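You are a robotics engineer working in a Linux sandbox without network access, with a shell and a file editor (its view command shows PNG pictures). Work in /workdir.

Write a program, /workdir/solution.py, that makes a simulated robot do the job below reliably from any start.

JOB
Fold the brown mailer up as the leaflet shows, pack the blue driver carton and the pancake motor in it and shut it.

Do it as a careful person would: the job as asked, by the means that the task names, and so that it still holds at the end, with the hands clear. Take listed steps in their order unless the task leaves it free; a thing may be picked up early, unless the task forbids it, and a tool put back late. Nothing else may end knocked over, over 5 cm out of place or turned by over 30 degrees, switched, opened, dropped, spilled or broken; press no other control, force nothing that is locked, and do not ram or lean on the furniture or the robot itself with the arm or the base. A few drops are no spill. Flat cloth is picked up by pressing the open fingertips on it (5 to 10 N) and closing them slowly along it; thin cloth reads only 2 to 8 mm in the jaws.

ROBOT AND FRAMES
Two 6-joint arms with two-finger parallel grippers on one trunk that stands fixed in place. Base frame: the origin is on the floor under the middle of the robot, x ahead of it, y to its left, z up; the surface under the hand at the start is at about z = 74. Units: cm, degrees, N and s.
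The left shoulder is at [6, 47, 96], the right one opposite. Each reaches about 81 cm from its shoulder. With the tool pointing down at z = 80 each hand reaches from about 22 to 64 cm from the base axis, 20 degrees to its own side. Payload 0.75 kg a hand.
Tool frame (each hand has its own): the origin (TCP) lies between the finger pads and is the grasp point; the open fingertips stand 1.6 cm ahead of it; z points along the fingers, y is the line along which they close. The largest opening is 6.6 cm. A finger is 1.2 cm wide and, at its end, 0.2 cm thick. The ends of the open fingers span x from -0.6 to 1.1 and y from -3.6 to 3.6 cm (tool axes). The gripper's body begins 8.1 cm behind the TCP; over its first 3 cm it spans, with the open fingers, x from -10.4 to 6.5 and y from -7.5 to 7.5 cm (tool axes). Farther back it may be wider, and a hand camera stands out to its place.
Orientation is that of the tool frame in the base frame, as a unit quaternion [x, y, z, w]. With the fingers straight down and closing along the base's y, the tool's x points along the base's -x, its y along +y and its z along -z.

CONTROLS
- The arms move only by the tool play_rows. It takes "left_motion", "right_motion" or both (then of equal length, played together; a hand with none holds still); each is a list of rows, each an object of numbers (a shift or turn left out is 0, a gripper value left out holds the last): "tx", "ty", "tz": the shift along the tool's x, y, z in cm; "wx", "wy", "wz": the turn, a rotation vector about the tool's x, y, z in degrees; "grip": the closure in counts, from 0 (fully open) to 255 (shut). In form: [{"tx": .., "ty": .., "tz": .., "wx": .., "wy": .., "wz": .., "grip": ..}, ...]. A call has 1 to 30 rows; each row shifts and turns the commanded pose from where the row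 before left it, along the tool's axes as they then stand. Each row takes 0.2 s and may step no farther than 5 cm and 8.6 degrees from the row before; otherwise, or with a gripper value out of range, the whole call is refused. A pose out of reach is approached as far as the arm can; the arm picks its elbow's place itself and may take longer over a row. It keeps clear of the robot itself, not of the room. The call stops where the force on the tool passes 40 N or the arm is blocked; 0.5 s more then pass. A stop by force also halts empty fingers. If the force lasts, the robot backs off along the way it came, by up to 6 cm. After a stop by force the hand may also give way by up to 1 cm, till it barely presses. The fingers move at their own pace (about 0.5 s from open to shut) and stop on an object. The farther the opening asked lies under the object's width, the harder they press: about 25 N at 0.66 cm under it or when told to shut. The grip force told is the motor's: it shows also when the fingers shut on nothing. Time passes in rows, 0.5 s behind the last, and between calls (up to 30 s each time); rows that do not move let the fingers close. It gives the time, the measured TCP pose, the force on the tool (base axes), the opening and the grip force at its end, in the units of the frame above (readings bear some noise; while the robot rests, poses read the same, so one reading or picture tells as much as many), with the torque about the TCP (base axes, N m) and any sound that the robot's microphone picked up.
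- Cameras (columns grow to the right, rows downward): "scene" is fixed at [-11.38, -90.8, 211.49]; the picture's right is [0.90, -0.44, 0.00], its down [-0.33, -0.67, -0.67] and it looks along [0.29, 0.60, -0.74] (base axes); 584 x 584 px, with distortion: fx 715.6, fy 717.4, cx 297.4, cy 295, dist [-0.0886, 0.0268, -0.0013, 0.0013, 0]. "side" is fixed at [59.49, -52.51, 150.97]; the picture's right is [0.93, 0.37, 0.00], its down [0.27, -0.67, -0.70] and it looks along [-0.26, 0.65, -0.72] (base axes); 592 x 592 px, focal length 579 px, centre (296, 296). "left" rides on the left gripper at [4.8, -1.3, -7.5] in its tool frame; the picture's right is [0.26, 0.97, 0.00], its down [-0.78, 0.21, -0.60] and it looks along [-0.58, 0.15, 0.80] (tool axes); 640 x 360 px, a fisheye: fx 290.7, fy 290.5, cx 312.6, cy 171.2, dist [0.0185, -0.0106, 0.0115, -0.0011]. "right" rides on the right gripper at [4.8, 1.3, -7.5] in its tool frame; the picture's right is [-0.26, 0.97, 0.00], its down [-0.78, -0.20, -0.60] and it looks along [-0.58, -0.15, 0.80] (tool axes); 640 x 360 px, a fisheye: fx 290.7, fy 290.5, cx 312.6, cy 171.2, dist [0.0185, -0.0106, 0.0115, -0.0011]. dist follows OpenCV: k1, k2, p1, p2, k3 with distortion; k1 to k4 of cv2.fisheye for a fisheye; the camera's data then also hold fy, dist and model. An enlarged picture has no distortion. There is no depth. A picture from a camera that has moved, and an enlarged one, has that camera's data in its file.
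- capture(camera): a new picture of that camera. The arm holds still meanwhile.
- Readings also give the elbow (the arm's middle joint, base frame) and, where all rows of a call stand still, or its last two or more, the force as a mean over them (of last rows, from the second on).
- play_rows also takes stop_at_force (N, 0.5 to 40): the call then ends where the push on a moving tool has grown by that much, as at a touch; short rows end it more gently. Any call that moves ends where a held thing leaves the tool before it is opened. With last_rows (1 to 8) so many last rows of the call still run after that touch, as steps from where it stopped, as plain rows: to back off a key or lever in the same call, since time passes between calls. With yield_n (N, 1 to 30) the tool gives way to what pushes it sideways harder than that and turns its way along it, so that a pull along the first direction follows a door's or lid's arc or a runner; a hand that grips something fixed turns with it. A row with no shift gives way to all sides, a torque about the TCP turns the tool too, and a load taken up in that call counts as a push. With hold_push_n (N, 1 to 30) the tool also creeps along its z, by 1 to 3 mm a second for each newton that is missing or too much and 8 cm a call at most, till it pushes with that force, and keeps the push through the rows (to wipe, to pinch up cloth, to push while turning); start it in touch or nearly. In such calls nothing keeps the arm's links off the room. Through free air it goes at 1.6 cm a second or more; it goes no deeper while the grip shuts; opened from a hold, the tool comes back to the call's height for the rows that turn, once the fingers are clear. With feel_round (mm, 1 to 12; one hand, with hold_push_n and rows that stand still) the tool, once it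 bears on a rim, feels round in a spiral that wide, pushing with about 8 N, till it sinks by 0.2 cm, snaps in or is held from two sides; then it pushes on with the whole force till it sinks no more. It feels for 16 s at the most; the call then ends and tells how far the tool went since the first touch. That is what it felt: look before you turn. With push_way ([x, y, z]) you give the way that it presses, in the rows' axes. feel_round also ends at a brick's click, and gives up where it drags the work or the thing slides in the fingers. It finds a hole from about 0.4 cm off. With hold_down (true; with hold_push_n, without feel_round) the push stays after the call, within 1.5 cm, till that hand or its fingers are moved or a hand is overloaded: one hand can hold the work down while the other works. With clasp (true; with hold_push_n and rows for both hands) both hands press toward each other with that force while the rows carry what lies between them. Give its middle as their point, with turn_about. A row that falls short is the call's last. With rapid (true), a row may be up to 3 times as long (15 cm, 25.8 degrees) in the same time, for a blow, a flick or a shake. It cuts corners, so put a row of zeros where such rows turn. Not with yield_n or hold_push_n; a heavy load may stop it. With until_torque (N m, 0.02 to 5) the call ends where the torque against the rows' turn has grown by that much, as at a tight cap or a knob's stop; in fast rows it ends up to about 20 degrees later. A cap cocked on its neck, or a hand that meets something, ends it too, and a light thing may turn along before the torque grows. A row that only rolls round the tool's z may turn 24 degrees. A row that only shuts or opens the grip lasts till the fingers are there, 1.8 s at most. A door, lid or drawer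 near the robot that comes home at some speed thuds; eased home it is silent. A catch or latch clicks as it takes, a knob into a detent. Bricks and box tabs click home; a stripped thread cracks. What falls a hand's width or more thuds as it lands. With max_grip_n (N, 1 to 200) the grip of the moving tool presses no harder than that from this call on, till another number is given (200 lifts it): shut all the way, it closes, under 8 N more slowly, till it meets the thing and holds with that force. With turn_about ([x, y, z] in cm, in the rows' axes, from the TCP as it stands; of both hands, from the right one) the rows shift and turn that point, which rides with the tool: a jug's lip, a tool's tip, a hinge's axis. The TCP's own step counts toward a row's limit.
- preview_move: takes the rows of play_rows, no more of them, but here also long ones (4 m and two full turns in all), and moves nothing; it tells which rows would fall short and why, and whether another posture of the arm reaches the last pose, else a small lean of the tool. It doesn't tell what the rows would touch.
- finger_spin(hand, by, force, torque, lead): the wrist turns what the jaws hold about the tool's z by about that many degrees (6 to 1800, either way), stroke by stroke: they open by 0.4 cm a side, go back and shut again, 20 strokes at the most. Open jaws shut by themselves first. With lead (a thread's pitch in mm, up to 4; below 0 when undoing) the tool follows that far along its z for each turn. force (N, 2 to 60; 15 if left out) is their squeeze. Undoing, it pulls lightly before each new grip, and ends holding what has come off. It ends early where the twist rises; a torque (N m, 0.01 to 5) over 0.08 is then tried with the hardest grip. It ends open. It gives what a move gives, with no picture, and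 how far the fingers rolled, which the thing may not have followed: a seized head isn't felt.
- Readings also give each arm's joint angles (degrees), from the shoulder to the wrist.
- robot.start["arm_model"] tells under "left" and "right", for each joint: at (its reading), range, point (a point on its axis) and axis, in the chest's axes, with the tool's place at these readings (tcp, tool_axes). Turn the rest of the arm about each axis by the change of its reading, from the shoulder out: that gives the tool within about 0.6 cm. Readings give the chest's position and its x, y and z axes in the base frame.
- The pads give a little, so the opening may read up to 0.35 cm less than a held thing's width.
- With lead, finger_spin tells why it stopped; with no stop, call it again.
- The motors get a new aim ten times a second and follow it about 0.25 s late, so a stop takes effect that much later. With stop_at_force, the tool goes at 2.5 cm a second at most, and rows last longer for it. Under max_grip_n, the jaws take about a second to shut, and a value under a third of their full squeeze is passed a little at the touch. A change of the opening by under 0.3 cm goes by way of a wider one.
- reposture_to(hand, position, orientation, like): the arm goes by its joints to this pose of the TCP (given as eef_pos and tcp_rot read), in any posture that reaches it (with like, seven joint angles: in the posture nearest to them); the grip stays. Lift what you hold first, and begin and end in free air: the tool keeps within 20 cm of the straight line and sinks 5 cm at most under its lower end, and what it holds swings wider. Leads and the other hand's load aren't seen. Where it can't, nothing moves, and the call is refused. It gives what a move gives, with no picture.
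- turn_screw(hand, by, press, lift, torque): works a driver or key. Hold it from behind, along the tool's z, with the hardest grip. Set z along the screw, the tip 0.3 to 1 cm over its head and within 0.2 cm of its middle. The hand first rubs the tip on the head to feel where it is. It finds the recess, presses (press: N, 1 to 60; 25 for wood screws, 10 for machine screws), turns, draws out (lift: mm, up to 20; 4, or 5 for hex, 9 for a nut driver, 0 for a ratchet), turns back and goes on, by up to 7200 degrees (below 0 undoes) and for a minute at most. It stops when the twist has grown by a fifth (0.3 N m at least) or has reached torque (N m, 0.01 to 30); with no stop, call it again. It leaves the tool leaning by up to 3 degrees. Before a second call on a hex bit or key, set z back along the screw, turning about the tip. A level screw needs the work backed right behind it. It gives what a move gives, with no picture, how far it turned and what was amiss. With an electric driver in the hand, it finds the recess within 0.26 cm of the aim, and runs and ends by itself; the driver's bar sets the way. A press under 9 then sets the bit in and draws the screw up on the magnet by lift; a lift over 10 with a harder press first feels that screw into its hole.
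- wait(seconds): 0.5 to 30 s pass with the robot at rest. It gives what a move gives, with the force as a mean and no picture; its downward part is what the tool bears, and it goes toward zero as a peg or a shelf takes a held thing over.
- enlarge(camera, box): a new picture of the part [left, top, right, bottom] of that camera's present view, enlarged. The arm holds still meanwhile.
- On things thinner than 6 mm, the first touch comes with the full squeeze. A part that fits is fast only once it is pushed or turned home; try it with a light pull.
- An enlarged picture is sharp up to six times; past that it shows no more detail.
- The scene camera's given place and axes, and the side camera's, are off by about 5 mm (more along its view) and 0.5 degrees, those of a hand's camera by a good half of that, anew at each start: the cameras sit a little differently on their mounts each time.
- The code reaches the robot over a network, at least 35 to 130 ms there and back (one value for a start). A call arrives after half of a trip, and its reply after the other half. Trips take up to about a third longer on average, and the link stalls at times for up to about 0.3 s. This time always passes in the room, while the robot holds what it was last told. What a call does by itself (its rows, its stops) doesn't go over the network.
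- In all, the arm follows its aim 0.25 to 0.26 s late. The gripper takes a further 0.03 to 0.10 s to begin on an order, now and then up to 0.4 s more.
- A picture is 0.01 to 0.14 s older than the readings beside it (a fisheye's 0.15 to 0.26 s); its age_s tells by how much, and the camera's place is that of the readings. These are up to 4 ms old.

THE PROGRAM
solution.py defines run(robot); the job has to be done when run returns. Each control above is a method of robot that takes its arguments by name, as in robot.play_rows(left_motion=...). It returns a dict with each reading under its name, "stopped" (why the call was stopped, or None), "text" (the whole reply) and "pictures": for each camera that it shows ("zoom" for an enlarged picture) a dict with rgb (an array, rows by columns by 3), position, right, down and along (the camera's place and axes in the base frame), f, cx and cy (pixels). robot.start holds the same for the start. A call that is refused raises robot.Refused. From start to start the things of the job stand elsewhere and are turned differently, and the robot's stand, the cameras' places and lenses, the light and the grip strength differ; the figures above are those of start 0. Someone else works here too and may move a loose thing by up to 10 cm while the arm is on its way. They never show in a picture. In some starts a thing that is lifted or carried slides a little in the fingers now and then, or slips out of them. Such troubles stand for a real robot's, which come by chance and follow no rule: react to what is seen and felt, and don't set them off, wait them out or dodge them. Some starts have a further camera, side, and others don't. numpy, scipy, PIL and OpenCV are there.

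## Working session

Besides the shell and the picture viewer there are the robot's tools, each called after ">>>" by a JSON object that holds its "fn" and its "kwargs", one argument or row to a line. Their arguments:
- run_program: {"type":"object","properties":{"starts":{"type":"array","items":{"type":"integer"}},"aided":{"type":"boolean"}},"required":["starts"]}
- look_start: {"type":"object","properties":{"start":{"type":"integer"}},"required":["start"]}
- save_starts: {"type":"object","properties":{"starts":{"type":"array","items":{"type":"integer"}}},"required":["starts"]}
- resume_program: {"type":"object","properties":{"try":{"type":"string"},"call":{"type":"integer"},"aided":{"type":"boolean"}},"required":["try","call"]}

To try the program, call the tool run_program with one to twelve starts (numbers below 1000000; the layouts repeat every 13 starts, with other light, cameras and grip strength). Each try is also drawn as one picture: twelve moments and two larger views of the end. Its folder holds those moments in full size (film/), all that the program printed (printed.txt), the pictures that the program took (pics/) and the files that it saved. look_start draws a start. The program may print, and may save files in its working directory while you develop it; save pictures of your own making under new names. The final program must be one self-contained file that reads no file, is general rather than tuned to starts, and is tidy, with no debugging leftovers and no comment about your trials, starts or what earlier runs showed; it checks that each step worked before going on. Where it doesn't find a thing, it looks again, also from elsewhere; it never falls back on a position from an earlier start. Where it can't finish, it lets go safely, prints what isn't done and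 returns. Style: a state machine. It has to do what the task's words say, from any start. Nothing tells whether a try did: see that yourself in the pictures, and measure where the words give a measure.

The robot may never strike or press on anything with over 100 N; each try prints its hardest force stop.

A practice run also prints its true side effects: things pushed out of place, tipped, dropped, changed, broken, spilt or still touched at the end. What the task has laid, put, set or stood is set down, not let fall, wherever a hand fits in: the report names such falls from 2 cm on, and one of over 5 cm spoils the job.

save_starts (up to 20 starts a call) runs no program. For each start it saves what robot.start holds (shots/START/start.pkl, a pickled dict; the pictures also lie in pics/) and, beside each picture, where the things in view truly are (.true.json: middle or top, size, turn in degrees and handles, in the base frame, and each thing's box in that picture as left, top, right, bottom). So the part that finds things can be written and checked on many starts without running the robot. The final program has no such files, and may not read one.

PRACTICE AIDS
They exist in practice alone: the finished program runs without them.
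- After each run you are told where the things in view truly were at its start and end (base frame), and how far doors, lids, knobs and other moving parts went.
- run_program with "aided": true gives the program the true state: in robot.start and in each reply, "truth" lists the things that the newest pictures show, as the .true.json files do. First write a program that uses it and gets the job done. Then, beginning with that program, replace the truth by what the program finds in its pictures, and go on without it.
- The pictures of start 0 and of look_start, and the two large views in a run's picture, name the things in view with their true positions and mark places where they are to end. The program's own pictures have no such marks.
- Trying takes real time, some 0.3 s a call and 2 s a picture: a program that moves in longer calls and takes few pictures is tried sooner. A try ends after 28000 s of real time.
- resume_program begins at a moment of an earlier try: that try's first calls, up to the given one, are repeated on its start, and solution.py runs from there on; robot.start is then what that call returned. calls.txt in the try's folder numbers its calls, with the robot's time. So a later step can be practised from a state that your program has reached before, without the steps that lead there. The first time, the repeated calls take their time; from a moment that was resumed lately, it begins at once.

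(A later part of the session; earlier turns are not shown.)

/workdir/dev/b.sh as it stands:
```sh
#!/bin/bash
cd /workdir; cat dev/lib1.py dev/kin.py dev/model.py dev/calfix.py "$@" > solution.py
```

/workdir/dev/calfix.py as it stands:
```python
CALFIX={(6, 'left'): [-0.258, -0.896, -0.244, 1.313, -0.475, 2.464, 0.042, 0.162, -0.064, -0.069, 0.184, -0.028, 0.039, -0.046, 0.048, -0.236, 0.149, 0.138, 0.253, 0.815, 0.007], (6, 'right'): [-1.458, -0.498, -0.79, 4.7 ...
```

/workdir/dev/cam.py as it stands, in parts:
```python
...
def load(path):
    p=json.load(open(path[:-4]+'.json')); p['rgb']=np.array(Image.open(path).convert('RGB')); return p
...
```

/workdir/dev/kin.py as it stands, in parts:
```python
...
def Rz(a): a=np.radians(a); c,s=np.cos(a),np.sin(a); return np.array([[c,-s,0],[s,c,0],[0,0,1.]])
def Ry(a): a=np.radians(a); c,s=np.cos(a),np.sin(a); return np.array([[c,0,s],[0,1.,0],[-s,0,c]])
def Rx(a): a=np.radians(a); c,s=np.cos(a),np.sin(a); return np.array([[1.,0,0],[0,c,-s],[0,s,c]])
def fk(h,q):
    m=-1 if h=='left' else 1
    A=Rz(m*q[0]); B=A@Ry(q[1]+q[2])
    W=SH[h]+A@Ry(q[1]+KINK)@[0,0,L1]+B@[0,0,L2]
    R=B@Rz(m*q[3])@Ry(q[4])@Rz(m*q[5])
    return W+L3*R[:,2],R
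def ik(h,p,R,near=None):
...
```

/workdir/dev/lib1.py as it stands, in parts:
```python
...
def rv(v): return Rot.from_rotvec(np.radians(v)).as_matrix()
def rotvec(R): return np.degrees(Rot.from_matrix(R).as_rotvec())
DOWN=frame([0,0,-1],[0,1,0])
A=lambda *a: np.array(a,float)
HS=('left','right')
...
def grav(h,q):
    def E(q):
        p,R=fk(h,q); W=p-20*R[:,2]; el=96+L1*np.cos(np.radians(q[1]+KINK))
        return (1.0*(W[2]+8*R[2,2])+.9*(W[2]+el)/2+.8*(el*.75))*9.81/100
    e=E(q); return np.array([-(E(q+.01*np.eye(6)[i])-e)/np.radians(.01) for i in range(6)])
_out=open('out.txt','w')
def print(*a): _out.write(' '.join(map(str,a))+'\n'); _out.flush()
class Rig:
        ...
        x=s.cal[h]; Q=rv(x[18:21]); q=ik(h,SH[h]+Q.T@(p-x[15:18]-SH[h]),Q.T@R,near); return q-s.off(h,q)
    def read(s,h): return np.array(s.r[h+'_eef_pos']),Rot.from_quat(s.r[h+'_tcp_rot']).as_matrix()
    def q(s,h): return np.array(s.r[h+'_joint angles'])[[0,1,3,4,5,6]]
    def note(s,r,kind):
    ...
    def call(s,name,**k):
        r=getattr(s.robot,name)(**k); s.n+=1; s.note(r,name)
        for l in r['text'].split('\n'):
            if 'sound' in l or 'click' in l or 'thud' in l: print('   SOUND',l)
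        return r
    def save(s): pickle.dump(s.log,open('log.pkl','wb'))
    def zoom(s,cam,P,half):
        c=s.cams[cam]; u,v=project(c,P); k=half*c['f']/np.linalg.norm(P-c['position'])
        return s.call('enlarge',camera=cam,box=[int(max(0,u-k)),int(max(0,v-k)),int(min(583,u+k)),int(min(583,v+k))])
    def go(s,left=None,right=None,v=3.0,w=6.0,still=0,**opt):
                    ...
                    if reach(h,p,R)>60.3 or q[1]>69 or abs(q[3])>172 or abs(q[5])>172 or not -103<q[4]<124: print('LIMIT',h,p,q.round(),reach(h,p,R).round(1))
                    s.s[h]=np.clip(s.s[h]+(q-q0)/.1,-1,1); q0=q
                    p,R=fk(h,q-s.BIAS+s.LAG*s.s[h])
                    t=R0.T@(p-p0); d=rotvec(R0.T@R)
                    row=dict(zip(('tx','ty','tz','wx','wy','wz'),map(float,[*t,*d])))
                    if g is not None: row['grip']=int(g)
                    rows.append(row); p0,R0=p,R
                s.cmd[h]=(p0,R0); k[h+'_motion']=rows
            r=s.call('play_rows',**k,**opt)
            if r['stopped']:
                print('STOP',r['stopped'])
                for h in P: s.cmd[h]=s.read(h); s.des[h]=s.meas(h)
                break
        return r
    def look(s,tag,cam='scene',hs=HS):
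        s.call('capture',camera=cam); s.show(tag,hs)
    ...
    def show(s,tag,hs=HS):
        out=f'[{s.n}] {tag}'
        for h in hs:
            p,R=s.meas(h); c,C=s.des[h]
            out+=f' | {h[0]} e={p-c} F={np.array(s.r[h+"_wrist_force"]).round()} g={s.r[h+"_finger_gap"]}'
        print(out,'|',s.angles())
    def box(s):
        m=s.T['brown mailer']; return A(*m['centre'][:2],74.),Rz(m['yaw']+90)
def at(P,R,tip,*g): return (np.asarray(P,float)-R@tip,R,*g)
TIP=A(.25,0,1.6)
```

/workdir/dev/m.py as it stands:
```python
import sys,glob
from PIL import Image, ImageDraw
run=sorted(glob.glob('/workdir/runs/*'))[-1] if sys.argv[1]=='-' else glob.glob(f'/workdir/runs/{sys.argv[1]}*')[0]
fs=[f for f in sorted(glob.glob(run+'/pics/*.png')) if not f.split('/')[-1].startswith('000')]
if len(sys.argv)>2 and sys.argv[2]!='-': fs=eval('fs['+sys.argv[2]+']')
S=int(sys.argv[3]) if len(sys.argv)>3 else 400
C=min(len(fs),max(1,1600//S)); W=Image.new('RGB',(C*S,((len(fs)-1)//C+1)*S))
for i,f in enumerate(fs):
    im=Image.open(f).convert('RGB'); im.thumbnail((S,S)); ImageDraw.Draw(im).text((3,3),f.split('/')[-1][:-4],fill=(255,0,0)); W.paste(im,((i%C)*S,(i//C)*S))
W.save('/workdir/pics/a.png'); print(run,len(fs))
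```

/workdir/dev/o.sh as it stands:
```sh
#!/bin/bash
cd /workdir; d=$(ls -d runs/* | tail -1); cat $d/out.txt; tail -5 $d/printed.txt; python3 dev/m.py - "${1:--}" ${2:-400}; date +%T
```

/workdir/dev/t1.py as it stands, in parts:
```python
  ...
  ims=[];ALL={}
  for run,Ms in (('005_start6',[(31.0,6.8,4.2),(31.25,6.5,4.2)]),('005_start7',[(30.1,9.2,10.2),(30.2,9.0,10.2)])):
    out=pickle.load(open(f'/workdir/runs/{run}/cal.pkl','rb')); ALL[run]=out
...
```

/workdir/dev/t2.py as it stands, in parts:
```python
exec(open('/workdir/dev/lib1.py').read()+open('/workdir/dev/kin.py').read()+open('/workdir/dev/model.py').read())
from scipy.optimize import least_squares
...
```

>>> {"fn": "run_program", "kwargs": {
  "starts": [7],
  "aided": true
}}

```text
start 7: the program ran to its end; ended at 16 s after 19 calls; force stops 0; side effects: spares box is still touched; spares box left inner is still touched; picture: runs/006_start7/film.png
truly, at the start (base frame, cm): brown mailer middle [30.1, 9.2, 74.1], turned -80.0 degrees; blue driver carton middle [46.9, 43.0, 74.9], turned -20.0 degrees; brown mailer inside top [30.5, 9.3, 74.3], turned -80.0 degrees; pancake motor middle [35.3, -25.2, 74.9], turned -84.0 degrees; brown mailer left lid wing middle [45.8, 23.3, 74.1], turned to 0.0 degrees (shut 90.0, open 0.0); brown mailer right outer wall middle [32.4, -3.6, 74.1], turned to -0.0 degrees (shut 90.0, open 0.0); brown mailer right front ear middle [23.5, -4.3, 74.1], turned to -0.0 degrees (shut 90.0, open 0.0); brown mailer right wall top middle [33.0, -7.0, 74.1], turned to 0.0 degrees (shut 90.0, open 0.0); brown mailer left back ear middle [36.7, 22.7, 74.1], turned to 0.0 degrees (shut 90.0, open 0.0); brown mailer right inner wall middle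 [33.7, -10.4, 74.1], turned to 0.0 degrees (shut 90.0, open 0.0); brown mailer front wall middle [21.2, 7.6, 74.1], turned to 0.0 degrees (shut 90.0, open 0.0); brown mailer right back ear middle [41.0, -1.1, 74.1], turned to 0.0 degrees (shut 90.0, open 0.0); brown mailer left inner wall middle [26.5, 28.8, 74.1], turned to 0.0 degrees (shut 90.0, open 0.0); brown mailer left wall top middle [27.2, 25.4, 74.1], turned to 0.0 degrees (shut 90.0, open 0.0); brown mailer back wall middle [39.0, 10.8, 74.1], turned to -0.0 degrees (shut 90.0, open 0.0); brown mailer left outer wall middle [27.8, 22.0, 74.1], turned to -0.0 degrees (shut 90.0, open 0.0)
truly, at the end (base frame, cm): brown mailer middle [32.0, 6.5, 74.1], turned -78.0 degrees; blue driver carton middle [46.9, 43.0, 74.9], turned -20.0 degrees; brown mailer inside top [32.4, 6.6, 74.3], turned -78.0 degrees; pancake motor middle [35.3, -25.2, 74.9], turned -84.0 degrees; brown mailer left inner wall middle [27.7, 25.8, 75.1], turned to 8.6 degrees (shut 90.0, open 0.0); brown mailer left wall top middle [28.4, 22.6, 74.2], turned to 8.3 degrees (shut 90.0, open 0.0); brown mailer right outer wall middle [34.8, -6.2, 74.1], turned to -0.0 degrees (shut 90.0, open 0.0); brown mailer back wall middle [40.8, 8.5, 74.1], turned to 0.0 degrees (shut 90.0, open 0.0); brown mailer front wall middle [23.2, 4.6, 74.2], turned to 0.1 degrees (shut 90.0, open 0.0); brown mailer left outer wall middle [29.2, 19.2, 74.1], turned to 0.0 degrees (shut 90.0, open 0.0); brown mailer right back ear middle [43.3, -3.4, 74.2], turned to 0.0 degrees (shut 90.0, open 0.0); brown mailer right front ear middle [25.9, -7.2, 74.2], turned to 0.0 degrees (shut 90.0, open 0.0); brown mailer right wall top middle [35.5, -9.6, 74.1],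 turned to 0.0 degrees (shut 90.0, open 0.0); brown mailer left back ear middle [38.1, 20.3, 74.1], turned to 0.0 degrees (shut 90.0, open 0.0); brown mailer left front ear middle [20.7, 16.5, 74.2], turned to -0.0 degrees (shut 90.0, open 0.0); brown mailer right inner wall middle [36.2, -12.9, 74.1], turned to 0.0 degrees (shut 90.0, open 0.0)
truly, parts that move: brown mailer left lid wing turns from 90 (shut) to 0 (open) degrees: 0 at the start, 0 to 0 on the way, 0 at the end; brown mailer right outer wall turns from 90 (shut) to 0 (open) degrees: -0 at the start, -0 to -0 on the way, -0 at the end; brown mailer right front ear turns from 90 (shut) to 0 (open) degrees: -0 at the start, -0 to -0 on the way, 0 at the end; brown mailer right wall top turns from 90 (shut) to 0 (open) degrees: 0 at the start, 0 to 0 on the way, 0 at the end; brown mailer left back ear turns from 90 (shut) to 0 (open) degrees: 0 at the start, 0 to 0 on the way, 0 at the end; brown mailer right inner wall turns from 90 (shut) to 0 (open) degrees: 0 at the start, 0 to 0 on the way, 0 at the end; brown mailer front wall turns from 90 (shut) to 0 (open) degrees: 0 at the start, 0 to 0.1 on the way, 0.1 at the end; brown mailer right back ear turns from 90 (shut) to 0 (open) degrees: 0 at the start, 0 to 0 on the way, 0 at the end
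```

```bash
cd /workdir; dev/o.sh
```

```text
[1] above | l e=[-0.   -0.23  0.09] F=[ 1. -1.  2.] g=6.61 | r e=[ 0.01 -0.15 -0.02] F=[1. 0. 3.] g=0.0 | box [30.1, 9.2, 74.1] 10.0 tilt 0 
[2] near | l e=[0.4  0.02 0.02] F=[-2. -0.  4.] g=6.61 | r e=[-0.03 -0.01  0.09] F=[ 1. -1.  3.] g=0.0 | box [30.1, 9.2, 74.1] 10.0 tilt 0 
[4] down | l e=[ 0.48 -0.05  0.19] F=[-3.  1.  4.] g=6.61 | r e=[0.14 0.28 0.62] F=[-6. -8.  9.] g=0.0 | box [30.2, 9.5, 74.1] 10.0 tilt 0 
[6] in 23.5 | l e=[ 0.64 -0.11  0.17] F=[-0.  2. -0.] g=6.61 | r e=[0.16 0.32 0.61] F=[-4. -6.  8.] g=0.0 | box [30.2, 9.6, 74.1] 10.0 tilt 0 
[8] in 22.8 | l e=[0.82 0.36 0.08] F=[-4. 11. -2.] g=6.61 | r e=[0.37 0.23 0.64] F=[-3. -8.  8.] g=0.0 | box [30.4, 9.4, 74.1] 10.0 tilt 0 
[10] in 22.3 | l e=[0.8  0.54 0.07] F=[-4. 10. -6.] g=6.61 | r e=[0.56 0.12 0.62] F=[ -4. -10.  11.] g=0.0 | box [30.7, 9.1, 74.1] 11.0 tilt 0 
[12] up 22.2 | l e=[0.56 0.37 0.07] F=[ 2.  7. -8.] g=6.61 | r e=[0.68 0.06 0.61] F=[-2. -8.  8.] g=0.0 | box [30.7, 8.9, 74.1] 11.0 tilt 0 Li=1 Lo=1 Lt=1
[14] up 22 | l e=[0.39 0.45 0.05] F=[ 0.  8. -8.] g=6.61 | r e=[0.7  0.06 0.6 ] F=[-2. -7.  8.] g=0.0 | box [30.7, 8.9, 74.1] 12.0 tilt 0 Li=2 Lo=1 Lt=2
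[16] up 21 | l e=[0.45 0.67 0.02] F=[-2. 12. -5.] g=6.61 | r e=[ 1.05 -0.09  0.63] F=[-3. -8.  9.] g=0.0 | box [31.1, 8.3, 74.1] 12.0 tilt 0 Li=6 Lt=6
[18] up 19 | l e=[ 0.84  0.82 -0.01] F=[-4. 13. -4.] g=6.61 | r e=[ 1.63 -0.37  0.62] F=[ 0. -8.  9.] g=0.0 | box [32.0, 6.6, 74.1] 12.0 tilt 0 Li=9 Lt=8
/workdir/runs/006_start7 9
17:56:00
```

View /workdir/pics/a.png

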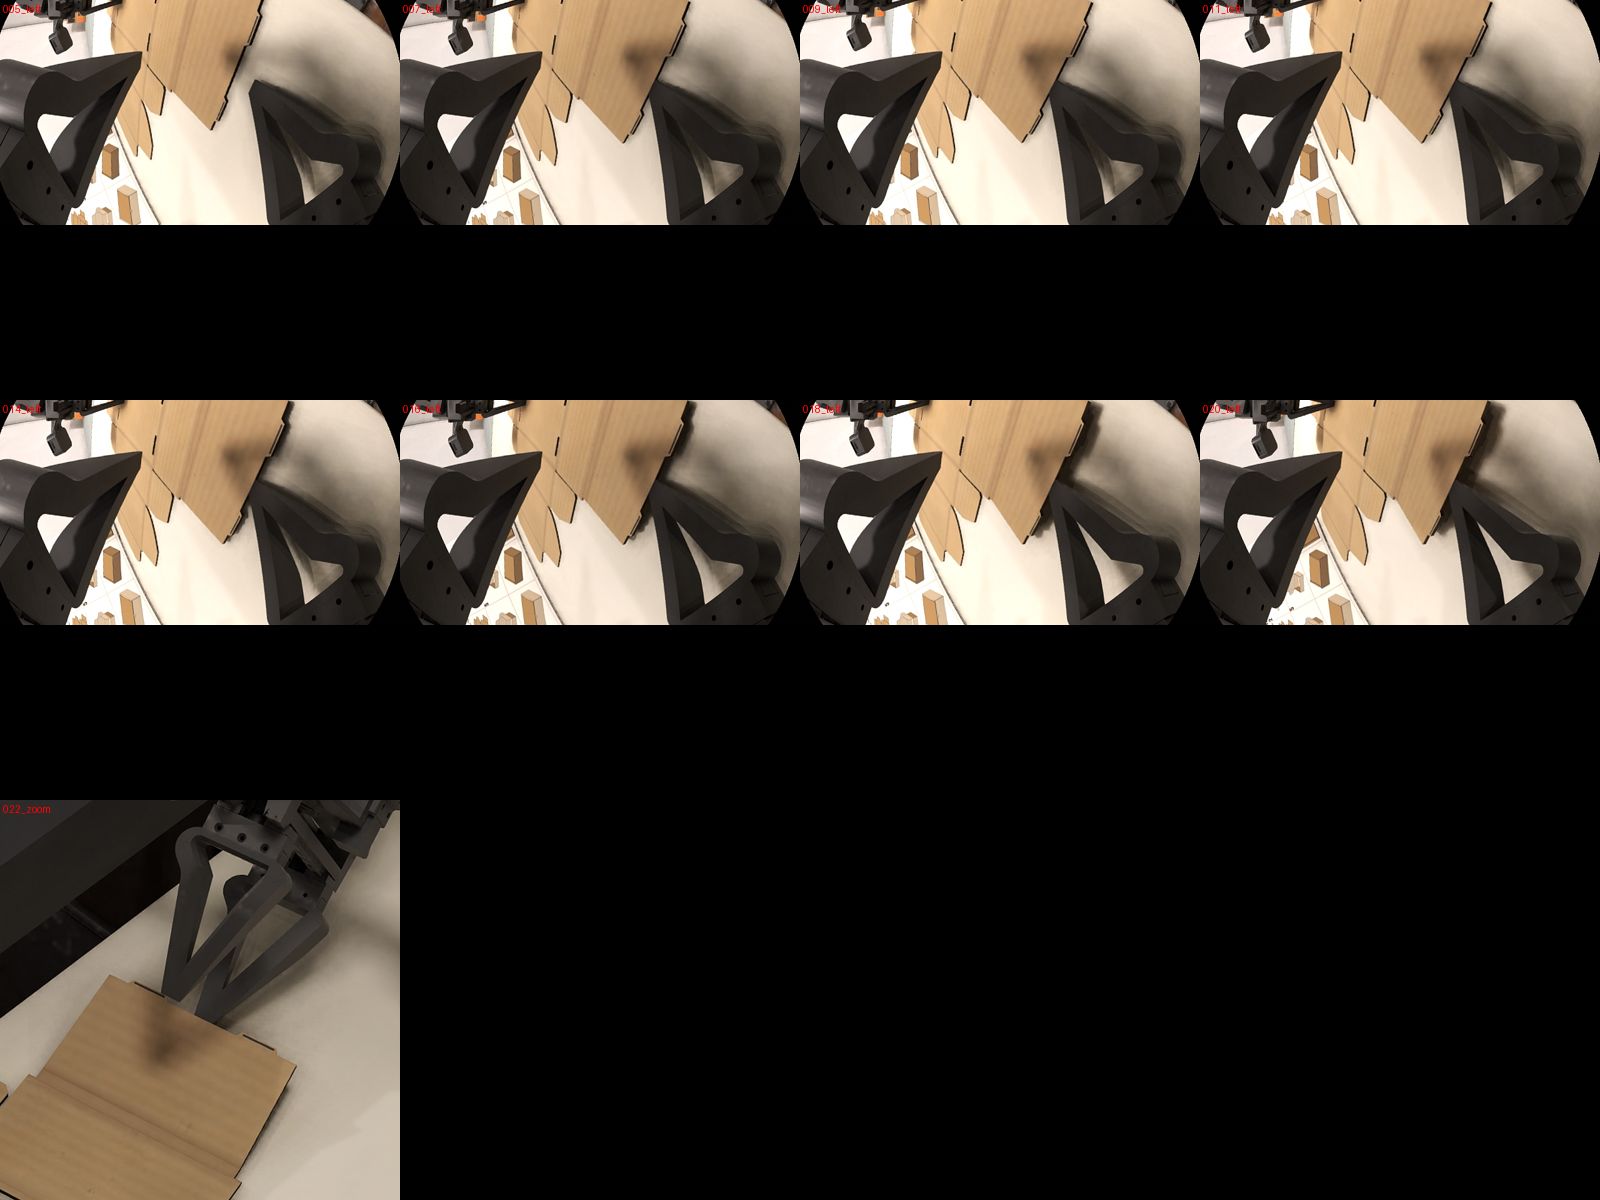

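```bash
cd /workdir; cat > dev/e4.py <<'E'
def run(robot):
    g=Rig(robot,7); c,B=g.box(); W=lambda *p: c+B@A(*p)
    Rr=Rz(-25)@Rx(35)@DOWN; Rl=B@Rx(-30)@DOWN; tip=A(0,0,1.6)
    g.go(left=at(W(8.7,18,8),Rl,tip,255),right=at(W(9,-2,6),Rr,TIP,255))
    g.go(left=at(W(8.7,17,1),Rl,tip),right=at(W(9,-2,1),Rr,TIP)); g.show('near')
    g.go(left=at(W(8.7,16.2,.1),Rl,tip),right=at(W(9,-2,-.5),Rr,TIP),v=.5); g.look('down')
    c,B=g.box()
    def arc(th,r,off=0):
        t=np.radians(th); return at(W(8.7,9.48+r*np.cos(t)+off*np.sin(t),.15+r*np.sin(t)-off*np.cos(t)),Rl,tip)
    g.go(left=arc(0,5.45),v=.3); g.show('butt')
    g.go(left=[arc(t,5.45) for t in (5,10,15,20,25,30)],v=.3); g.look('30')
    g.go(left=[arc(30,7)]); g.look('released')
    prev=0
    for th in (45,70,90,110,130,150):
        now=g.T['left back ear']['now']
        if now<8:
            g.go(left=[arc(0,7),arc(now,6.2)]); g.go(left=[arc(now,5.45)]+[arc(t,5.45) for t in np.arange(now,30,5)]+[arc(35,5.2,.2),arc(45,4.5,.4)],v=.3); now=45
        else: g.go(left=[arc(t,7.5) for t in np.linspace(prev,now,4)]+[arc(now,7,.6),arc(now,4.5,.6)])
        g.go(left=[arc(t,4.8,.4) for t in np.linspace(now,th,8)],v=1); g.look(f'at {th}')
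        g.go(left=[arc(t,4.8,.4) for t in np.linspace(th,max(25,th-70),6)]+[arc(max(25,th-70),7.5,.4)],v=1); prev=max(25,th-70); g.look('released')
    g.call('wait',seconds=20); g.look('20 s')
    g.zoom('scene',W(8,10,2),10)
    g.save()
E
dev/b.sh dev/e4.py
```

```text
(no output)
```

>>> {"fn": "run_program", "kwargs": {
  "starts": [7],
  "aided": true
}}

```text
start 7: the program ran to its end; ended at 105 s after 48 calls; force stops 0; side effects: spares box back is still touched; picture: runs/007_start7/film.png
truly, at the start (base frame, cm): brown mailer middle [30.1, 9.2, 74.1], turned -80.0 degrees; blue driver carton middle [46.9, 43.0, 74.9], turned -20.0 degrees; brown mailer inside top [30.5, 9.3, 74.3], turned -80.0 degrees; pancake motor middle [35.3, -25.2, 74.9], turned -84.0 degrees; brown mailer left lid wing middle [45.8, 23.3, 74.1], turned to 0.0 degrees (shut 90.0, open 0.0); brown mailer right outer wall middle [32.4, -3.6, 74.1], turned to -0.0 degrees (shut 90.0, open 0.0); brown mailer right front ear middle [23.5, -4.3, 74.1], turned to -0.0 degrees (shut 90.0, open 0.0); brown mailer right wall top middle [33.0, -7.0, 74.1], turned to 0.0 degrees (shut 90.0, open 0.0); brown mailer left back ear middle [36.7, 22.7, 74.1], turned to 0.0 degrees (shut 90.0, open 0.0); brown mailer right inner wall middle [33.7, -10.4, 74.1], turned to 0.0 degrees (shut 90.0, open 0.0); brown mailer front wall middle [21.2, 7.6, 74.1], turned to 0.0 degrees (shut 90.0, open 0.0); brown mailer right back ear middle [41.0, -1.1, 74.1], turned to 0.0 degrees (shut 90.0, open 0.0); brown mailer left inner wall middle [26.5, 28.8, 74.1], turned to 0.0 degrees (shut 90.0, open 0.0); brown mailer left wall top middle [27.2, 25.4, 74.1], turned to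 0.0 degrees (shut 90.0, open 0.0); brown mailer back wall middle [39.0, 10.8, 74.1], turned to -0.0 degrees (shut 90.0, open 0.0); brown mailer left outer wall middle [27.8, 22.0, 74.1], turned to -0.0 degrees (shut 90.0, open 0.0)
truly, at the end (base frame, cm): brown mailer middle [30.3, 9.6, 74.1], turned -80.0 degrees; blue driver carton middle [46.9, 43.0, 74.9], turned -20.0 degrees; brown mailer inside top [30.7, 9.7, 74.3], turned -80.0 degrees; pancake motor middle [35.3, -25.2, 74.9], turned -84.0 degrees; brown mailer back wall middle [39.3, 11.3, 74.1], turned to -0.0 degrees (shut 90.0, open 0.0); brown mailer left back ear middle [36.9, 23.2, 74.2], turned to 0.0 degrees (shut 90.0, open 0.0); brown mailer right back ear middle [41.3, -0.7, 74.2], turned to 0.0 degrees (shut 90.0, open 0.0); brown mailer lid middle [48.0, 12.9, 74.1], turned to 0.0 degrees (shut 90.0, open 0.0); brown mailer right lid wing middle [50.0, 2.0, 74.2], turned to 0.0 degrees (shut 90.0, open 0.0); brown mailer left outer wall middle [28.0, 22.4, 74.2], turned to 0.0 degrees (shut 90.0, open 0.0); brown mailer left wall top middle [27.4, 25.9, 74.2], turned to -0.0 degrees (shut 90.0, open 0.0); brown mailer left lid wing middle [46.1, 23.7, 74.2], turned to 0.0 degrees (shut 90.0, open 0.0); brown mailer right outer wall middle [32.7, -3.1, 74.2], turned to 0.0 degrees (shut 90.0, open 0.0); brown mailer left inner wall middle [26.8, 29.2, 74.2], turned to -0.0 degrees (shut 90.0, open 0.0); brown mailer right wall top middle [33.3, -6.6, 74.2], turned to -0.0 degrees (shut 90.0, open 0.0); brown mailer tuck flap middle [56.4, 14.4, 74.1], turned to -0.0 degrees (shut 90.0, open 0.0)
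truly, parts that move: brown mailer left lid wing turns from 90 (shut) to 0 (open) degrees: 0 at the start, 0 to 0 on the way, 0 at the end; brown mailer right outer wall turns from 90 (shut) to 0 (open) degrees: -0 at the start, -0 to -0 on the way, 0 at the end; brown mailer right front ear turns from 90 (shut) to 0 (open) degrees: -0 at the start, -0 to -0 on the way, -0 at the end; brown mailer right wall top turns from 90 (shut) to 0 (open) degrees: 0 at the start, 0 to 0 on the way, -0 at the end; brown mailer left back ear turns from 90 (shut) to 0 (open) degrees: 0 at the start, 0 to 0.2 on the way, 0 at the end; brown mailer right inner wall turns from 90 (shut) to 0 (open) degrees: 0 at the start, 0 to 0 on the way, 0 at the end; brown mailer front wall turns from 90 (shut) to 0 (open) degrees: 0 at the start, 0 to 0 on the way, 0 at the end; brown mailer right back ear turns from 90 (shut) to 0 (open) degrees: 0 at the start, 0 to 0 on the way, 0 at the end
```

```bash
cd /workdir; dev/o.sh -4: 
```

```text
[2] near | l e=[0.5  0.08 0.15] F=[-3.  1.  4.] g=0.01 | r e=[0.13 0.04 0.23] F=[-6. -8.  5.] g=0.01 | box [30.1, 9.2, 74.1] 10.0 tilt 0 
[4] down | l e=[0.29 0.09 0.16] F=[-4.  2.  4.] g=0.01 | r e=[0.24 0.27 0.79] F=[-7. -9.  7.] g=0.01 | box [30.2, 9.4, 74.2] 10.0 tilt 0 
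[5] butt | l e=[0.21 0.15 0.13] F=[-3.  2.  2.] g=0.01 | r e=[0.25 0.29 0.78] F=[-6. -8.  7.] g=0.01 | box [30.2, 9.4, 74.2] 10.0 tilt 0 
[7] 30 | l e=[0.19 0.01 0.26] F=[ 1.  0. -7.] g=0.01 | r e=[0.26 0.32 0.79] F=[-6. -7.  8.] g=0.01 | box [30.3, 9.5, 74.2] 10.0 tilt 0 
[9] released | l e=[0.03 0.1  0.16] F=[ 7. -2. -6.] g=0.01 | r e=[0.24 0.32 0.78] F=[-5. -8.  6.] g=0.01 | box [30.3, 9.5, 74.2] 10.0 tilt 0 
[13] at 45 | l e=[-0.15  0.18  0.1 ] F=[ 4. -3. -5.] g=0.01 | r e=[0.3 0.4 0.8] F=[-3. -6.  6.] g=0.01 | box [30.3, 9.5, 74.1] 10.0 tilt 0 
[15] released | l e=[-0.04  0.03  0.14] F=[ 5. -2. -6.] g=0.01 | r e=[0.3  0.41 0.8 ] F=[-3. -5.  6.] g=0.01 | box [30.3, 9.6, 74.1] 10.0 tilt 0 
[19] at 70 | l e=[0.14 0.08 0.26] F=[ 1.  0. -7.] g=0.01 | r e=[0.33 0.44 0.8 ] F=[-2. -4.  6.] g=0.01 | box [30.3, 9.6, 74.1] 10.0 tilt 0 
[21] released | l e=[-0.06  0.13  0.16] F=[ 5. -2. -5.] g=0.01 | r e=[0.34 0.45 0.8 ] F=[-3. -3.  6.] g=0.01 | box [30.3, 9.6, 74.1] 10.0 tilt 0 
[25] at 90 | l e=[0.17 0.14 0.25] F=[-5.  3.  3.] g=0.01 | r e=[0.33 0.47 0.77] F=[-1. -3.  6.] g=0.01 | box [30.3, 9.6, 74.1] 10.0 tilt 0 
[27] released | l e=[-0.09  0.07  0.16] F=[ 5. -2. -6.] g=0.01 | r e=[0.33 0.47 0.77] F=[-2. -3.  7.] g=0.01 | box [30.3, 9.6, 74.1] 10.0 tilt 0 
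[31] at 110 | l e=[0.23 0.16 0.33] F=[-5.  2.  2.] g=0.01 | r e=[0.34 0.48 0.77] F=[-2. -3.  6.] g=0.01 | box [30.3, 9.6, 74.1] 10.0 tilt 0 
[33] released | l e=[-0.12  0.19  0.26] F=[ 5. -3. -6.] g=0.01 | r e=[0.34 0.49 0.77] F=[-1. -2.  7.] g=0.01 | box [30.3, 9.6, 74.1] 10.0 tilt 0 
[37] at 130 | l e=[0.17 0.15 0.33] F=[-4.  2.  3.] g=0.01 | r e=[0.34 0.49 0.77] F=[-1. -2.  6.] g=0.01 | box [30.3, 9.6, 74.1] 10.0 tilt 0 
[39] released | l e=[-0.09  0.15  0.22] F=[ 6. -3. -6.] g=0.01 | r e=[0.34 0.5  0.77] F=[-1. -2.  6.] g=0.01 | box [30.3, 9.6, 74.1] 10.0 tilt 0 
[43] at 150 | l e=[0.22 0.15 0.34] F=[-4.  3.  5.] g=0.01 | r e=[0.35 0.5  0.77] F=[-2. -0.  5.] g=0.01 | box [30.3, 9.6, 74.1] 10.0 tilt 0 
[45] released | l e=[-0.26  0.3   0.23] F=[ 3. -3. -6.] g=0.01 | r e=[0.35 0.5  0.77] F=[-1. -0.  6.] g=0.01 | box [30.3, 9.6, 74.1] 10.0 tilt 0 
[47] 20 s | l e=[-0.24  0.31  0.43] F=[ 2. -2. -3.] g=0.01 | r e=[0.35 0.51 0.77] F=[-2. -1.  5.] g=0.01 | box [30.3, 9.6, 74.1] 10.0 tilt 0 
/workdir/runs/007_start7 4
18:00:54
```

View /workdir/pics/a.png

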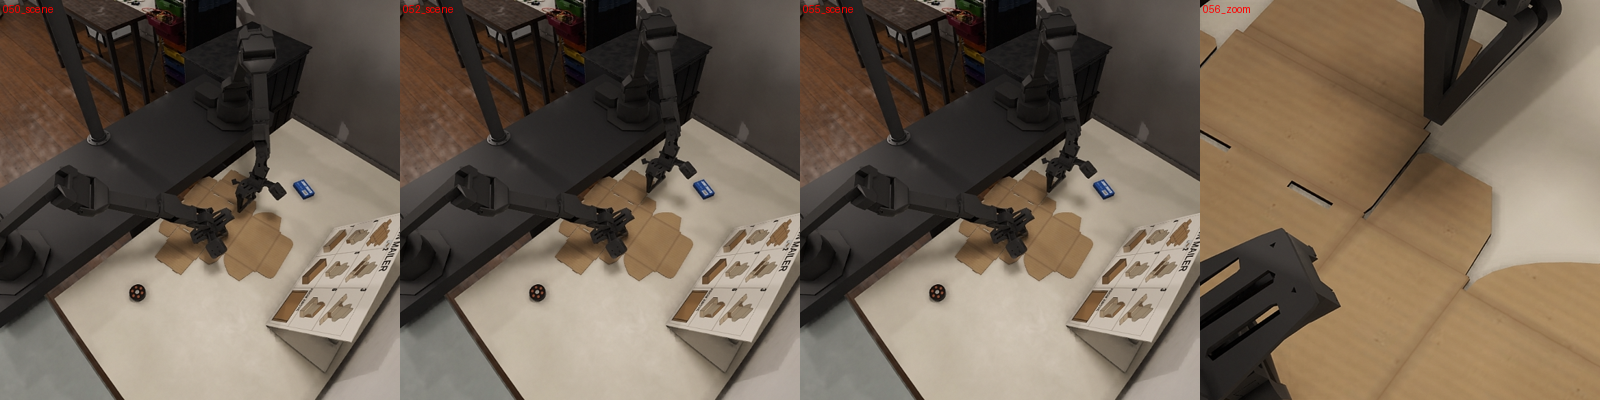

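```bash
cd /workdir; cat > dev/t4.py <<'E'
exec(open('/workdir/dev/lib1.py').read().replace("def print(","def print_(")+open('/workdir/dev/kin.py').read())
for run in ('005_start6','005_start7','007_start7'):
    log=pickle.load(open(f'/workdir/runs/{run}/log.pkl','rb'))
    for h in HS:
        if run[:3]=='007' and h=='right': continue
        D=[]; prev=None
        for e in log[1:]:
            r=e['r']
            if e['kind']!='play_rows': continue
            q=np.array(r[h+'_joint angles'])[[0,1,3,4,5,6]]
            qc=ik(h,*e['cmd'][h],q); qd=ik(h,*e['des'][h],q)
            if run[:3]=='007': qd=qd
            if prev is not None and not r['stopped'] and np.abs(qc-prev).max()>.5:
                D.append((q,q-qc,qc-prev,grav(h,q)))
            prev=qc
        D=np.array(D); print(run,h,len(D))
        for j in range(6):
            o=''
            for sg in (1,-1):
                k=sg*D[:,2,j]>2.5
                if k.sum()>2:
                    e=D[k,1,j]; g=D[k,3,j]; e0=np.median(e); 
                    o+=f' dir{sg:+d} n={k.sum():2d} med={e0:+.2f} iqr={np.subtract(*np.percentile(e,[75,25])):.2f}'
                    if j in(1,2): c=np.polyfit(g,e,1); o+=f' slope={c[0]:+.3f} g={g.min():.1f}..{g.max():.1f}'
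            print('   ',j,o)
E
python3 dev/t4.py
```

```text
005_start6 left 27
    0  dir+1 n= 9 med=-0.02 iqr=0.25 dir-1 n= 8 med=+0.17 iqr=0.30
    1  dir+1 n=13 med=-0.25 iqr=0.25 slope=-0.002 g=4.7..9.4 dir-1 n=12 med=+0.89 iqr=0.24 slope=+0.079 g=4.0..9.1
    2  dir+1 n= 7 med=+0.04 iqr=0.80 slope=+0.026 g=1.5..3.4 dir-1 n=10 med=-0.04 iqr=0.29 slope=+0.304 g=2.4..4.2
    3  dir+1 n=11 med=-0.25 iqr=0.51 dir-1 n= 8 med=-0.31 iqr=0.35
    4  dir+1 n=16 med=-0.33 iqr=0.51 dir-1 n=10 med=+0.23 iqr=0.18
    5  dir+1 n=12 med=+0.19 iqr=0.52 dir-1 n=11 med=+0.34 iqr=0.45
005_start6 right 27
    0  dir+1 n= 7 med=+0.03 iqr=0.22 dir-1 n= 8 med=+0.09 iqr=0.22
    1  dir+1 n=12 med=-0.25 iqr=0.28 slope=-0.015 g=5.6..10.7 dir-1 n=13 med=+0.84 iqr=0.46 slope=+0.052 g=4.8..9.6
    2  dir+1 n= 9 med=+0.15 iqr=0.72 slope=+0.122 g=1.9..3.7 dir-1 n=12 med=+0.32 iqr=0.49 slope=+0.124 g=3.0..4.3
    3  dir+1 n=10 med=-0.25 iqr=1.10 dir-1 n= 7 med=-0.44 iqr=0.69
    4  dir+1 n=15 med=-0.30 iqr=0.34 dir-1 n=11 med=-0.06 iqr=0.63
    5  dir+1 n=11 med=+0.04 iqr=0.52 dir-1 n=11 med=+0.14 iqr=0.76
005_start7 left 27
    0  dir+1 n= 9 med=-0.12 iqr=0.07 dir-1 n= 8 med=+0.12 iqr=0.28
    1  dir+1 n=13 med=-0.37 iqr=0.20 slope=+0.005 g=4.6..9.4 dir-1 n=12 med=+0.91 iqr=0.37 slope=+0.109 g=4.0..9.1
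    2  dir+1 n= 7 med=-0.20 iqr=0.43 slope=+0.035 g=1.5..3.4 dir-1 n=10 med=+0.17 iqr=0.44 slope=+0.390 g=2.4..4.2
    3  dir+1 n=11 med=-0.47 iqr=0.77 dir-1 n= 8 med=-0.70 iqr=0.84
    4  dir+1 n=16 med=-0.13 iqr=0.19 dir-1 n=10 med=+0.13 iqr=0.26
    5  dir+1 n=12 med=+0.15 iqr=0.79 dir-1 n=11 med=+0.28 iqr=0.60
005_start7 right 27
    0  dir+1 n= 8 med=-0.16 iqr=0.15 dir-1 n= 8 med=-0.05 iqr=0.28
    1  dir+1 n=12 med=-0.24 iqr=0.08 slope=+0.012 g=5.6..10.7 dir-1 n=13 med=+1.02 iqr=0.34 slope=+0.120 g=4.8..9.6
    2  dir+1 n= 9 med=-0.28 iqr=0.33 slope=+0.001 g=1.9..3.7 dir-1 n=12 med=+0.34 iqr=0.55 slope=+0.414 g=3.0..4.3
    3  dir+1 n=10 med=-0.17 iqr=0.86 dir-1 n= 8 med=+0.05 iqr=0.29
    4  dir+1 n=15 med=-0.15 iqr=0.50 dir-1 n=11 med=+0.14 iqr=0.40
    5  dir+1 n=11 med=+0.11 iqr=0.55 dir-1 n=11 med=+0.07 iqr=0.65
007_start7 left 29
    0  dir+1 n=10 med=-0.38 iqr=0.11 dir-1 n= 8 med=+0.15 iqr=0.10
    1  dir+1 n= 8 med=-0.61 iqr=0.31 slope=-0.213 g=6.1..7.2 dir-1 n=11 med=-0.57 iqr=1.09 slope=-1.763 g=5.8..6.3
    2  dir+1 n= 7 med=-0.51 iqr=0.14 slope=+0.392 g=2.1..2.9 dir-1 n=10 med=+0.33 iqr=0.18 slope=+0.378 g=2.3..2.8
    3  dir+1 n=11 med=-0.57 iqr=0.84 dir-1 n=13 med=-0.31 iqr=0.54
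    4  dir+1 n= 3 med=-0.11 iqr=0.09 dir-1 n= 7 med=+0.35 iqr=0.08
    5  dir+1 n=14 med=+0.16 iqr=0.60 dir-1 n=12 med=+0.37 iqr=0.71
```

```bash
cd /workdir; cat > dev/e5.py <<'E'
def run(robot):
    g=Rig(robot); g.BIAS=np.zeros(6); g.LAG=np.zeros(6); D=[]
    g.go(left=(A(36,30,100),DOWN,0),right=(A(36,-30,100),DOWN,0))
    for (x,y,z,tilt,yaw,pitch) in [(32,30,88,0,0,0),(32,13,84,0,0,0),(44,14,84,30,0,0),(30,20,86,55,0,0),(50,35,90,0,-60,0),(40,12,90,40,0,-20),(32,30,88,0,0,0)]:
        q={}
        for h,m in zip(HS,(1,-1)): q[h]=ik(h,A(x,m*y,z),Rx(-m*tilt)@Ry(-pitch)@Rz(m*yaw)@DOWN,g.q(h))
        S=A(1,1,-1,1,1,1)
        g.go(**{h:fk(h,q[h]-3*S) for h in HS})
        for a,b,n in ((-3,0,6),(0,1,1),(1,3,1),(3,0,6),(0,-.5,1),(-.5,-1,1),(-1,-3,1),(-3,0,1)):
            g.go(**{h:[fk(h,q[h]+S*t) for t in np.linspace(a,b,n+1)[1:]] for h in HS},v=4.5,w=8)
            for h in HS: D.append((h,(x,y,z,tilt),(a,b,n),g.q(h)-(q[h]+S*b),grav(h,q[h])))
    for h in HS:
        for d in D:
            if d[0]==h: print(h[0],d[1],d[2],(d[3]*S).round(1),d[4][1:3].round(1))
    pickle.dump(D,open('fr.pkl','wb'))
E
dev/b.sh dev/e5.py
```

```text
(no output)
```

>>> {"fn": "run_program", "kwargs": {
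  "starts": [7],
  "aided": true
}}

```text
start 7: the program ran to its end; ended at 80 s after 64 calls; force stops 0; side effects: none; picture: runs/008_start7/film.png
truly, at the start (base frame, cm): brown mailer middle [30.1, 9.2, 74.1], turned -80.0 degrees; blue driver carton middle [46.9, 43.0, 74.9], turned -20.0 degrees; brown mailer inside top [30.5, 9.3, 74.3], turned -80.0 degrees; pancake motor middle [35.3, -25.2, 74.9], turned -84.0 degrees; brown mailer left lid wing middle [45.8, 23.3, 74.1], turned to 0.0 degrees (shut 90.0, open 0.0); brown mailer right outer wall middle [32.4, -3.6, 74.1], turned to -0.0 degrees (shut 90.0, open 0.0); brown mailer right front ear middle [23.5, -4.3, 74.1], turned to -0.0 degrees (shut 90.0, open 0.0); brown mailer right wall top middle [33.0, -7.0, 74.1], turned to 0.0 degrees (shut 90.0, open 0.0); brown mailer left back ear middle [36.7, 22.7, 74.1], turned to 0.0 degrees (shut 90.0, open 0.0); brown mailer right inner wall middle [33.7, -10.4, 74.1], turned to 0.0 degrees (shut 90.0, open 0.0); brown mailer front wall middle [21.2, 7.6, 74.1], turned to 0.0 degrees (shut 90.0, open 0.0); brown mailer right back ear middle [41.0, -1.1, 74.1], turned to 0.0 degrees (shut 90.0, open 0.0); brown mailer left inner wall middle [26.5, 28.8, 74.1], turned to 0.0 degrees (shut 90.0, open 0.0); brown mailer left wall top middle [27.2, 25.4, 74.1], turned to 0.0 degrees (shut 90.0, open 0.0); brown mailer back wall middle [39.0, 10.8, 74.1], turned to -0.0 degrees (shut 90.0, open 0.0); brown mailer left outer wall middle [27.8, 22.0, 74.1], turned to -0.0 degrees (shut 90.0, open 0.0)
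truly, at the end (base frame, cm): brown mailer middle [30.1, 9.2, 74.1], turned -80.0 degrees; blue driver carton middle [46.9, 43.0, 74.9], turned -20.0 degrees; brown mailer inside top [30.5, 9.3, 74.3], turned -80.0 degrees; pancake motor middle [35.3, -25.2, 74.9], turned -84.0 degrees; brown mailer left inner wall middle [26.5, 28.8, 74.1], turned to 0.0 degrees (shut 90.0, open 0.0); brown mailer left wall top middle [27.2, 25.4, 74.1], turned to 0.0 degrees (shut 90.0, open 0.0); brown mailer left back ear middle [36.7, 22.7, 74.1], turned to 0.0 degrees (shut 90.0, open 0.0); brown mailer left outer wall middle [27.8, 22.0, 74.1], turned to -0.0 degrees (shut 90.0, open 0.0); brown mailer left lid wing middle [45.8, 23.3, 74.1], turned to 0.0 degrees (shut 90.0, open 0.0); brown mailer left front ear middle [19.2, 19.5, 74.1], turned to -0.0 degrees (shut 90.0, open 0.0); brown mailer right inner wall middle [33.7, -10.4, 74.1], turned to 0.0 degrees (shut 90.0, open 0.0); brown mailer back wall middle [39.0, 10.8, 74.1], turned to -0.0 degrees (shut 90.0, open 0.0); brown mailer right wall top middle [33.0, -7.0, 74.1], turned to 0.0 degrees (shut 90.0, open 0.0); brown mailer lid middle [47.8, 12.4, 74.1], turned to -0.0 degrees (shut 90.0, open 0.0); brown mailer front wall middle [21.2, 7.6, 74.1], turned to 0.0 degrees (shut 90.0, open 0.0); brown mailer right outer wall middle [32.4, -3.6, 74.1], turned to -0.0 degrees (shut 90.0, open 0.0)
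truly, parts that move: brown mailer left lid wing turns from 90 (shut) to 0 (open) degrees: 0 at the start, 0 to 0 on the way, 0 at the end; brown mailer right outer wall turns from 90 (shut) to 0 (open) degrees: -0 at the start, -0 to -0 on the way, -0 at the end; brown mailer right front ear turns from 90 (shut) to 0 (open) degrees: -0 at the start, -0 to -0 on the way, -0 at the end; brown mailer right wall top turns from 90 (shut) to 0 (open) degrees: 0 at the start, 0 to 0 on the way, 0 at the end; brown mailer left back ear turns from 90 (shut) to 0 (open) degrees: 0 at the start, 0 to 0 on the way, 0 at the end; brown mailer right inner wall turns from 90 (shut) to 0 (open) degrees: 0 at the start, 0 to 0 on the way, 0 at the end; brown mailer front wall turns from 90 (shut) to 0 (open) degrees: 0 at the start, 0 to 0 on the way, 0 at the end; brown mailer right back ear turns from 90 (shut) to 0 (open) degrees: 0 at the start, 0 to 0 on the way, 0 at the end
```

```bash
cd /workdir; python3 - <<'E'
import pickle,glob,numpy as np
D=pickle.load(open(sorted(glob.glob('runs/*'))[-1]+'/fr.pkl','rb'))
S=np.array([1,1,-1,1,1,1])
for h in ('left','right'):
    d=[x for x in D if x[0]==h]
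    for k in range(0,len(d),8):
        E=np.array([x[3]*S for x in d[k:k+8]])
        print(h[0],d[k][4][1:3].round(1),' | '.join(' '.join('%+d'%round(10*v) for v in E[:,j]) for j in range(6)))
E
```

```text
l [5.1 3.4] +0 -1 +0 +1 +3 +1 +3 +0 | -5 -5 -5 +7 +4 +7 +5 -5 | -4 -3 -5 +4 +2 +5 +3 -5 | -7 -5 -9 -3 -4 +0 -2 -6 | -1 -2 -4 +2 +1 +4 +2 -3 | +3 +1 +3 +2 +5 +0 +5 +2
l [7.9 3.5] -1 -2 -1 +2 +2 +1 +1 +1 | -3 -3 -1 +12 +13 +13 +14 -2 | -6 -5 -2 +3 +6 +4 +5 -4 | -11 -9 -8 -9 -6 -4 -6 -11 | -4 -4 +0 +1 +4 +2 +4 -4 | +4 +1 +1 +5 +6 +3 +7 +3
l [8.6 3.7] -1 -2 -1 +1 +0 +1 +0 +0 | -2 -5 -4 +13 +14 +13 +13 -4 | +0 -7 -4 +5 +6 +5 +7 -3 | -10 -6 -8 -4 +0 -4 -3 -7 | +1 -5 -3 +1 +4 +1 +6 -2 | +3 -2 +0 +1 -1 +3 +3 -1
l [5.3 2.2] -4 -3 -3 -1 +1 +1 +1 -2 | -2 -5 -4 +11 +8 +8 +9 -3 | +0 -2 -1 +5 +9 +6 +7 +0 | -5 -4 -8 +0 -7 +0 +2 -5 | -2 -6 -6 +2 +0 +0 +1 -7 | -2 +1 +1 -4 +4 -1 +0 -1
l [8.3 4. ] -2 -1 +0 +1 +1 +0 +1 +0 | -2 -2 -5 +14 +14 +15 +12 -4 | -3 -3 -7 +6 +5 +7 +3 -6 | -2 -1 -3 +0 +2 +4 +2 -2 | -2 -2 -5 +2 +1 +3 -1 -6 | -5 -3 -4 -1 +0 -4 +1 -3
l [8.8 3.7] -2 -1 -1 +1 +1 +1 -1 +0 | -2 -2 -2 +14 +15 +15 +14 -3 | -3 -3 -3 +4 +6 +7 +5 -4 | -8 -9 -9 -4 -2 -3 -1 -6 | -3 -4 -2 +1 +2 +2 +2 -4 | -2 +0 -1 +0 +3 +1 +0 -2
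l [5.1 3.4] -3 -1 +0 +0 +2 -1 +1 +0 | -3 -5 -5 +8 +5 +8 +9 -3 | -3 -5 -6 +3 +1 +3 +6 -5 | -4 -8 -7 -3 -3 +1 -1 -9 | -3 -5 -5 -1 -3 +0 +2 -5 | -2 +2 +1 +3 +0 -1 +3 +3
r [5.1 3.4] -5 -4 -2 +1 +0 +1 -1 -5 | -6 -7 -7 +7 +6 +3 +6 -4 | -7 -7 -7 +4 +2 +0 +3 -6 | +7 +7 +3 +8 +8 +9 +11 +9 | -4 -4 -5 +3 +0 -2 +1 -4 | -10 -9 -5 -4 -6 -4 -6 -9
r [7.9 3.5] -1 +0 +0 +1 +2 +1 +1 +2 | -6 -7 -6 +11 +11 +11 +9 -8 | -4 -7 -4 +6 +7 +6 +1 -7 | +3 -1 -1 +6 +3 +7 +5 -2 | -3 -6 -2 +5 +5 +5 -1 -5 | -4 -1 -3 -2 -1 +0 -2 -1
r [8.6 3.7] -2 -1 -1 -1 -1 -1 -2 -1 | -5 -5 -4 +13 +13 +14 +14 -4 | -5 -5 -5 +4 +3 +3 +3 -6 | +4 +5 +6 +13 +14 +12 +14 +8 | -1 -1 +0 +6 +6 +6 +4 +1 | -4 -6 -9 -7 -9 -10 -8 -13
r [5.3 2.2] -2 -2 -3 +0 -1 +1 -1 -2 | -1 +0 -1 +10 +12 +11 +13 +0 | -1 -3 +0 +5 +5 +6 +6 -2 | +2 +6 -1 +3 +5 +6 +5 -1 | +3 +6 +6 +7 +11 +10 +13 +5 | -1 -6 -2 -1 -4 -4 -2 -2
r [8.3 4. ] -3 -3 -1 -2 -2 -2 -4 -3 | -2 -2 -1 +17 +17 +14 +15 -2 | -8 -7 -6 +4 +3 +0 +0 -6 | +7 +9 +8 +13 +12 +11 +15 +8 | -7 -6 -5 +3 -1 -3 -3 -5 | -8 -8 -8 -6 -8 -7 -6 -12
r [8.8 3.7] -3 -1 +0 +1 +0 +1 -1 +0 | -2 -4 -4 +15 +15 +14 +16 +0 | -4 -6 -3 +4 +4 +3 +5 -3 | +3 +2 +1 +7 +10 +6 +8 +2 | +0 -1 +1 +5 +6 +4 +7 +2 | -6 -5 -4 -4 -4 -5 -4 -6
r [5.1 3.4] -4 -3 -2 -1 -1 -2 -2 -5 | -4 -5 -7 +8 +9 +8 +6 -5 | -7 -7 -8 +1 +3 +2 +0 -9 | +8 +4 +4 +10 +9 +10 +12 +7 | -8 -9 -8 -4 -1 -3 -5 -9 | -11 -9 -8 -9 -5 -8 -6 -14
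```

```bash
cd /workdir; cat > dev/t5.py <<'E'
exec(open('/workdir/dev/lib1.py').read().replace("def print(","def print_(")+open('/workdir/dev/kin.py').read())
from scipy.optimize import least_squares
log=pickle.load(open('/workdir/runs/008_start7/log.pkl','rb'))
for h in HS:
    D=[]
    for i,e in enumerate(log[2:]):
        if i%9==0: continue
        r=e['r']; q=np.array(r[h+'_joint angles'])[[0,1,3,4,5,6]]
        s=A(1,1,-1,1,1,1)*[1,1,1,-1,-1,-1,-1,1][i%9-1]
        D.append((e['cmd'][h],np.array(r[h+'_eef_pos']),Rot.from_quat(r[h+'_tcp_rot']).as_matrix(),q,s,grav(h,q),i%9-1))
    p0=log[0]['cmd'][h][0]
    def res(x,raw=False):
        o=[]
        for (pc,Rc),p,R,q,s,g,k in D:
            Q=rv(x[3:6]); qc=ik(h,p0+x[:3]+Q@(pc-p0),Q@Rc,q)
            qq=qc-s*(x[6:12]+A(0,x[12]*g[1],x[13]*g[2],0,0,0))+A(0,x[14]*g[1],x[15]*g[2],x[16]*g[3],x[17]*g[4],0)
            pp,RR=fk(h,qq); o.append(np.r_[p-pp,rotvec(R@RR.T)])
        o=np.array(o)
        return o if raw else np.r_[(o/A(.05,.05,.05,.15,.15,.15)).ravel(),x/1]
    x=least_squares(res,np.zeros(18)).x; o=res(x,True); print(h,'X',x[:6],'band',x[6:12],x[12:14].round(3),'sag',x[14:].round(3),'rms',o.std(0)); print(log[0]['r'][h+'_tcp_rot'])
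    for k in range(8): print(k,np.sqrt((o[k::8]**2).mean(0)))
E
python3 dev/t5.py
```

```text
Traceback (most recent call last):
  File "/workdir/dev/t5.py", line 3, in <module>
    log=pickle.load(open('/workdir/runs/008_start7/log.pkl','rb'))
                    ~~~~^^^^^^^^^^^^^^^^^^^^^^^^^^^^^^^^^^^^^^^^^
FileNotFoundError: [Errno 2] No such file or directory: '/workdir/runs/008_start7/log.pkl'
```

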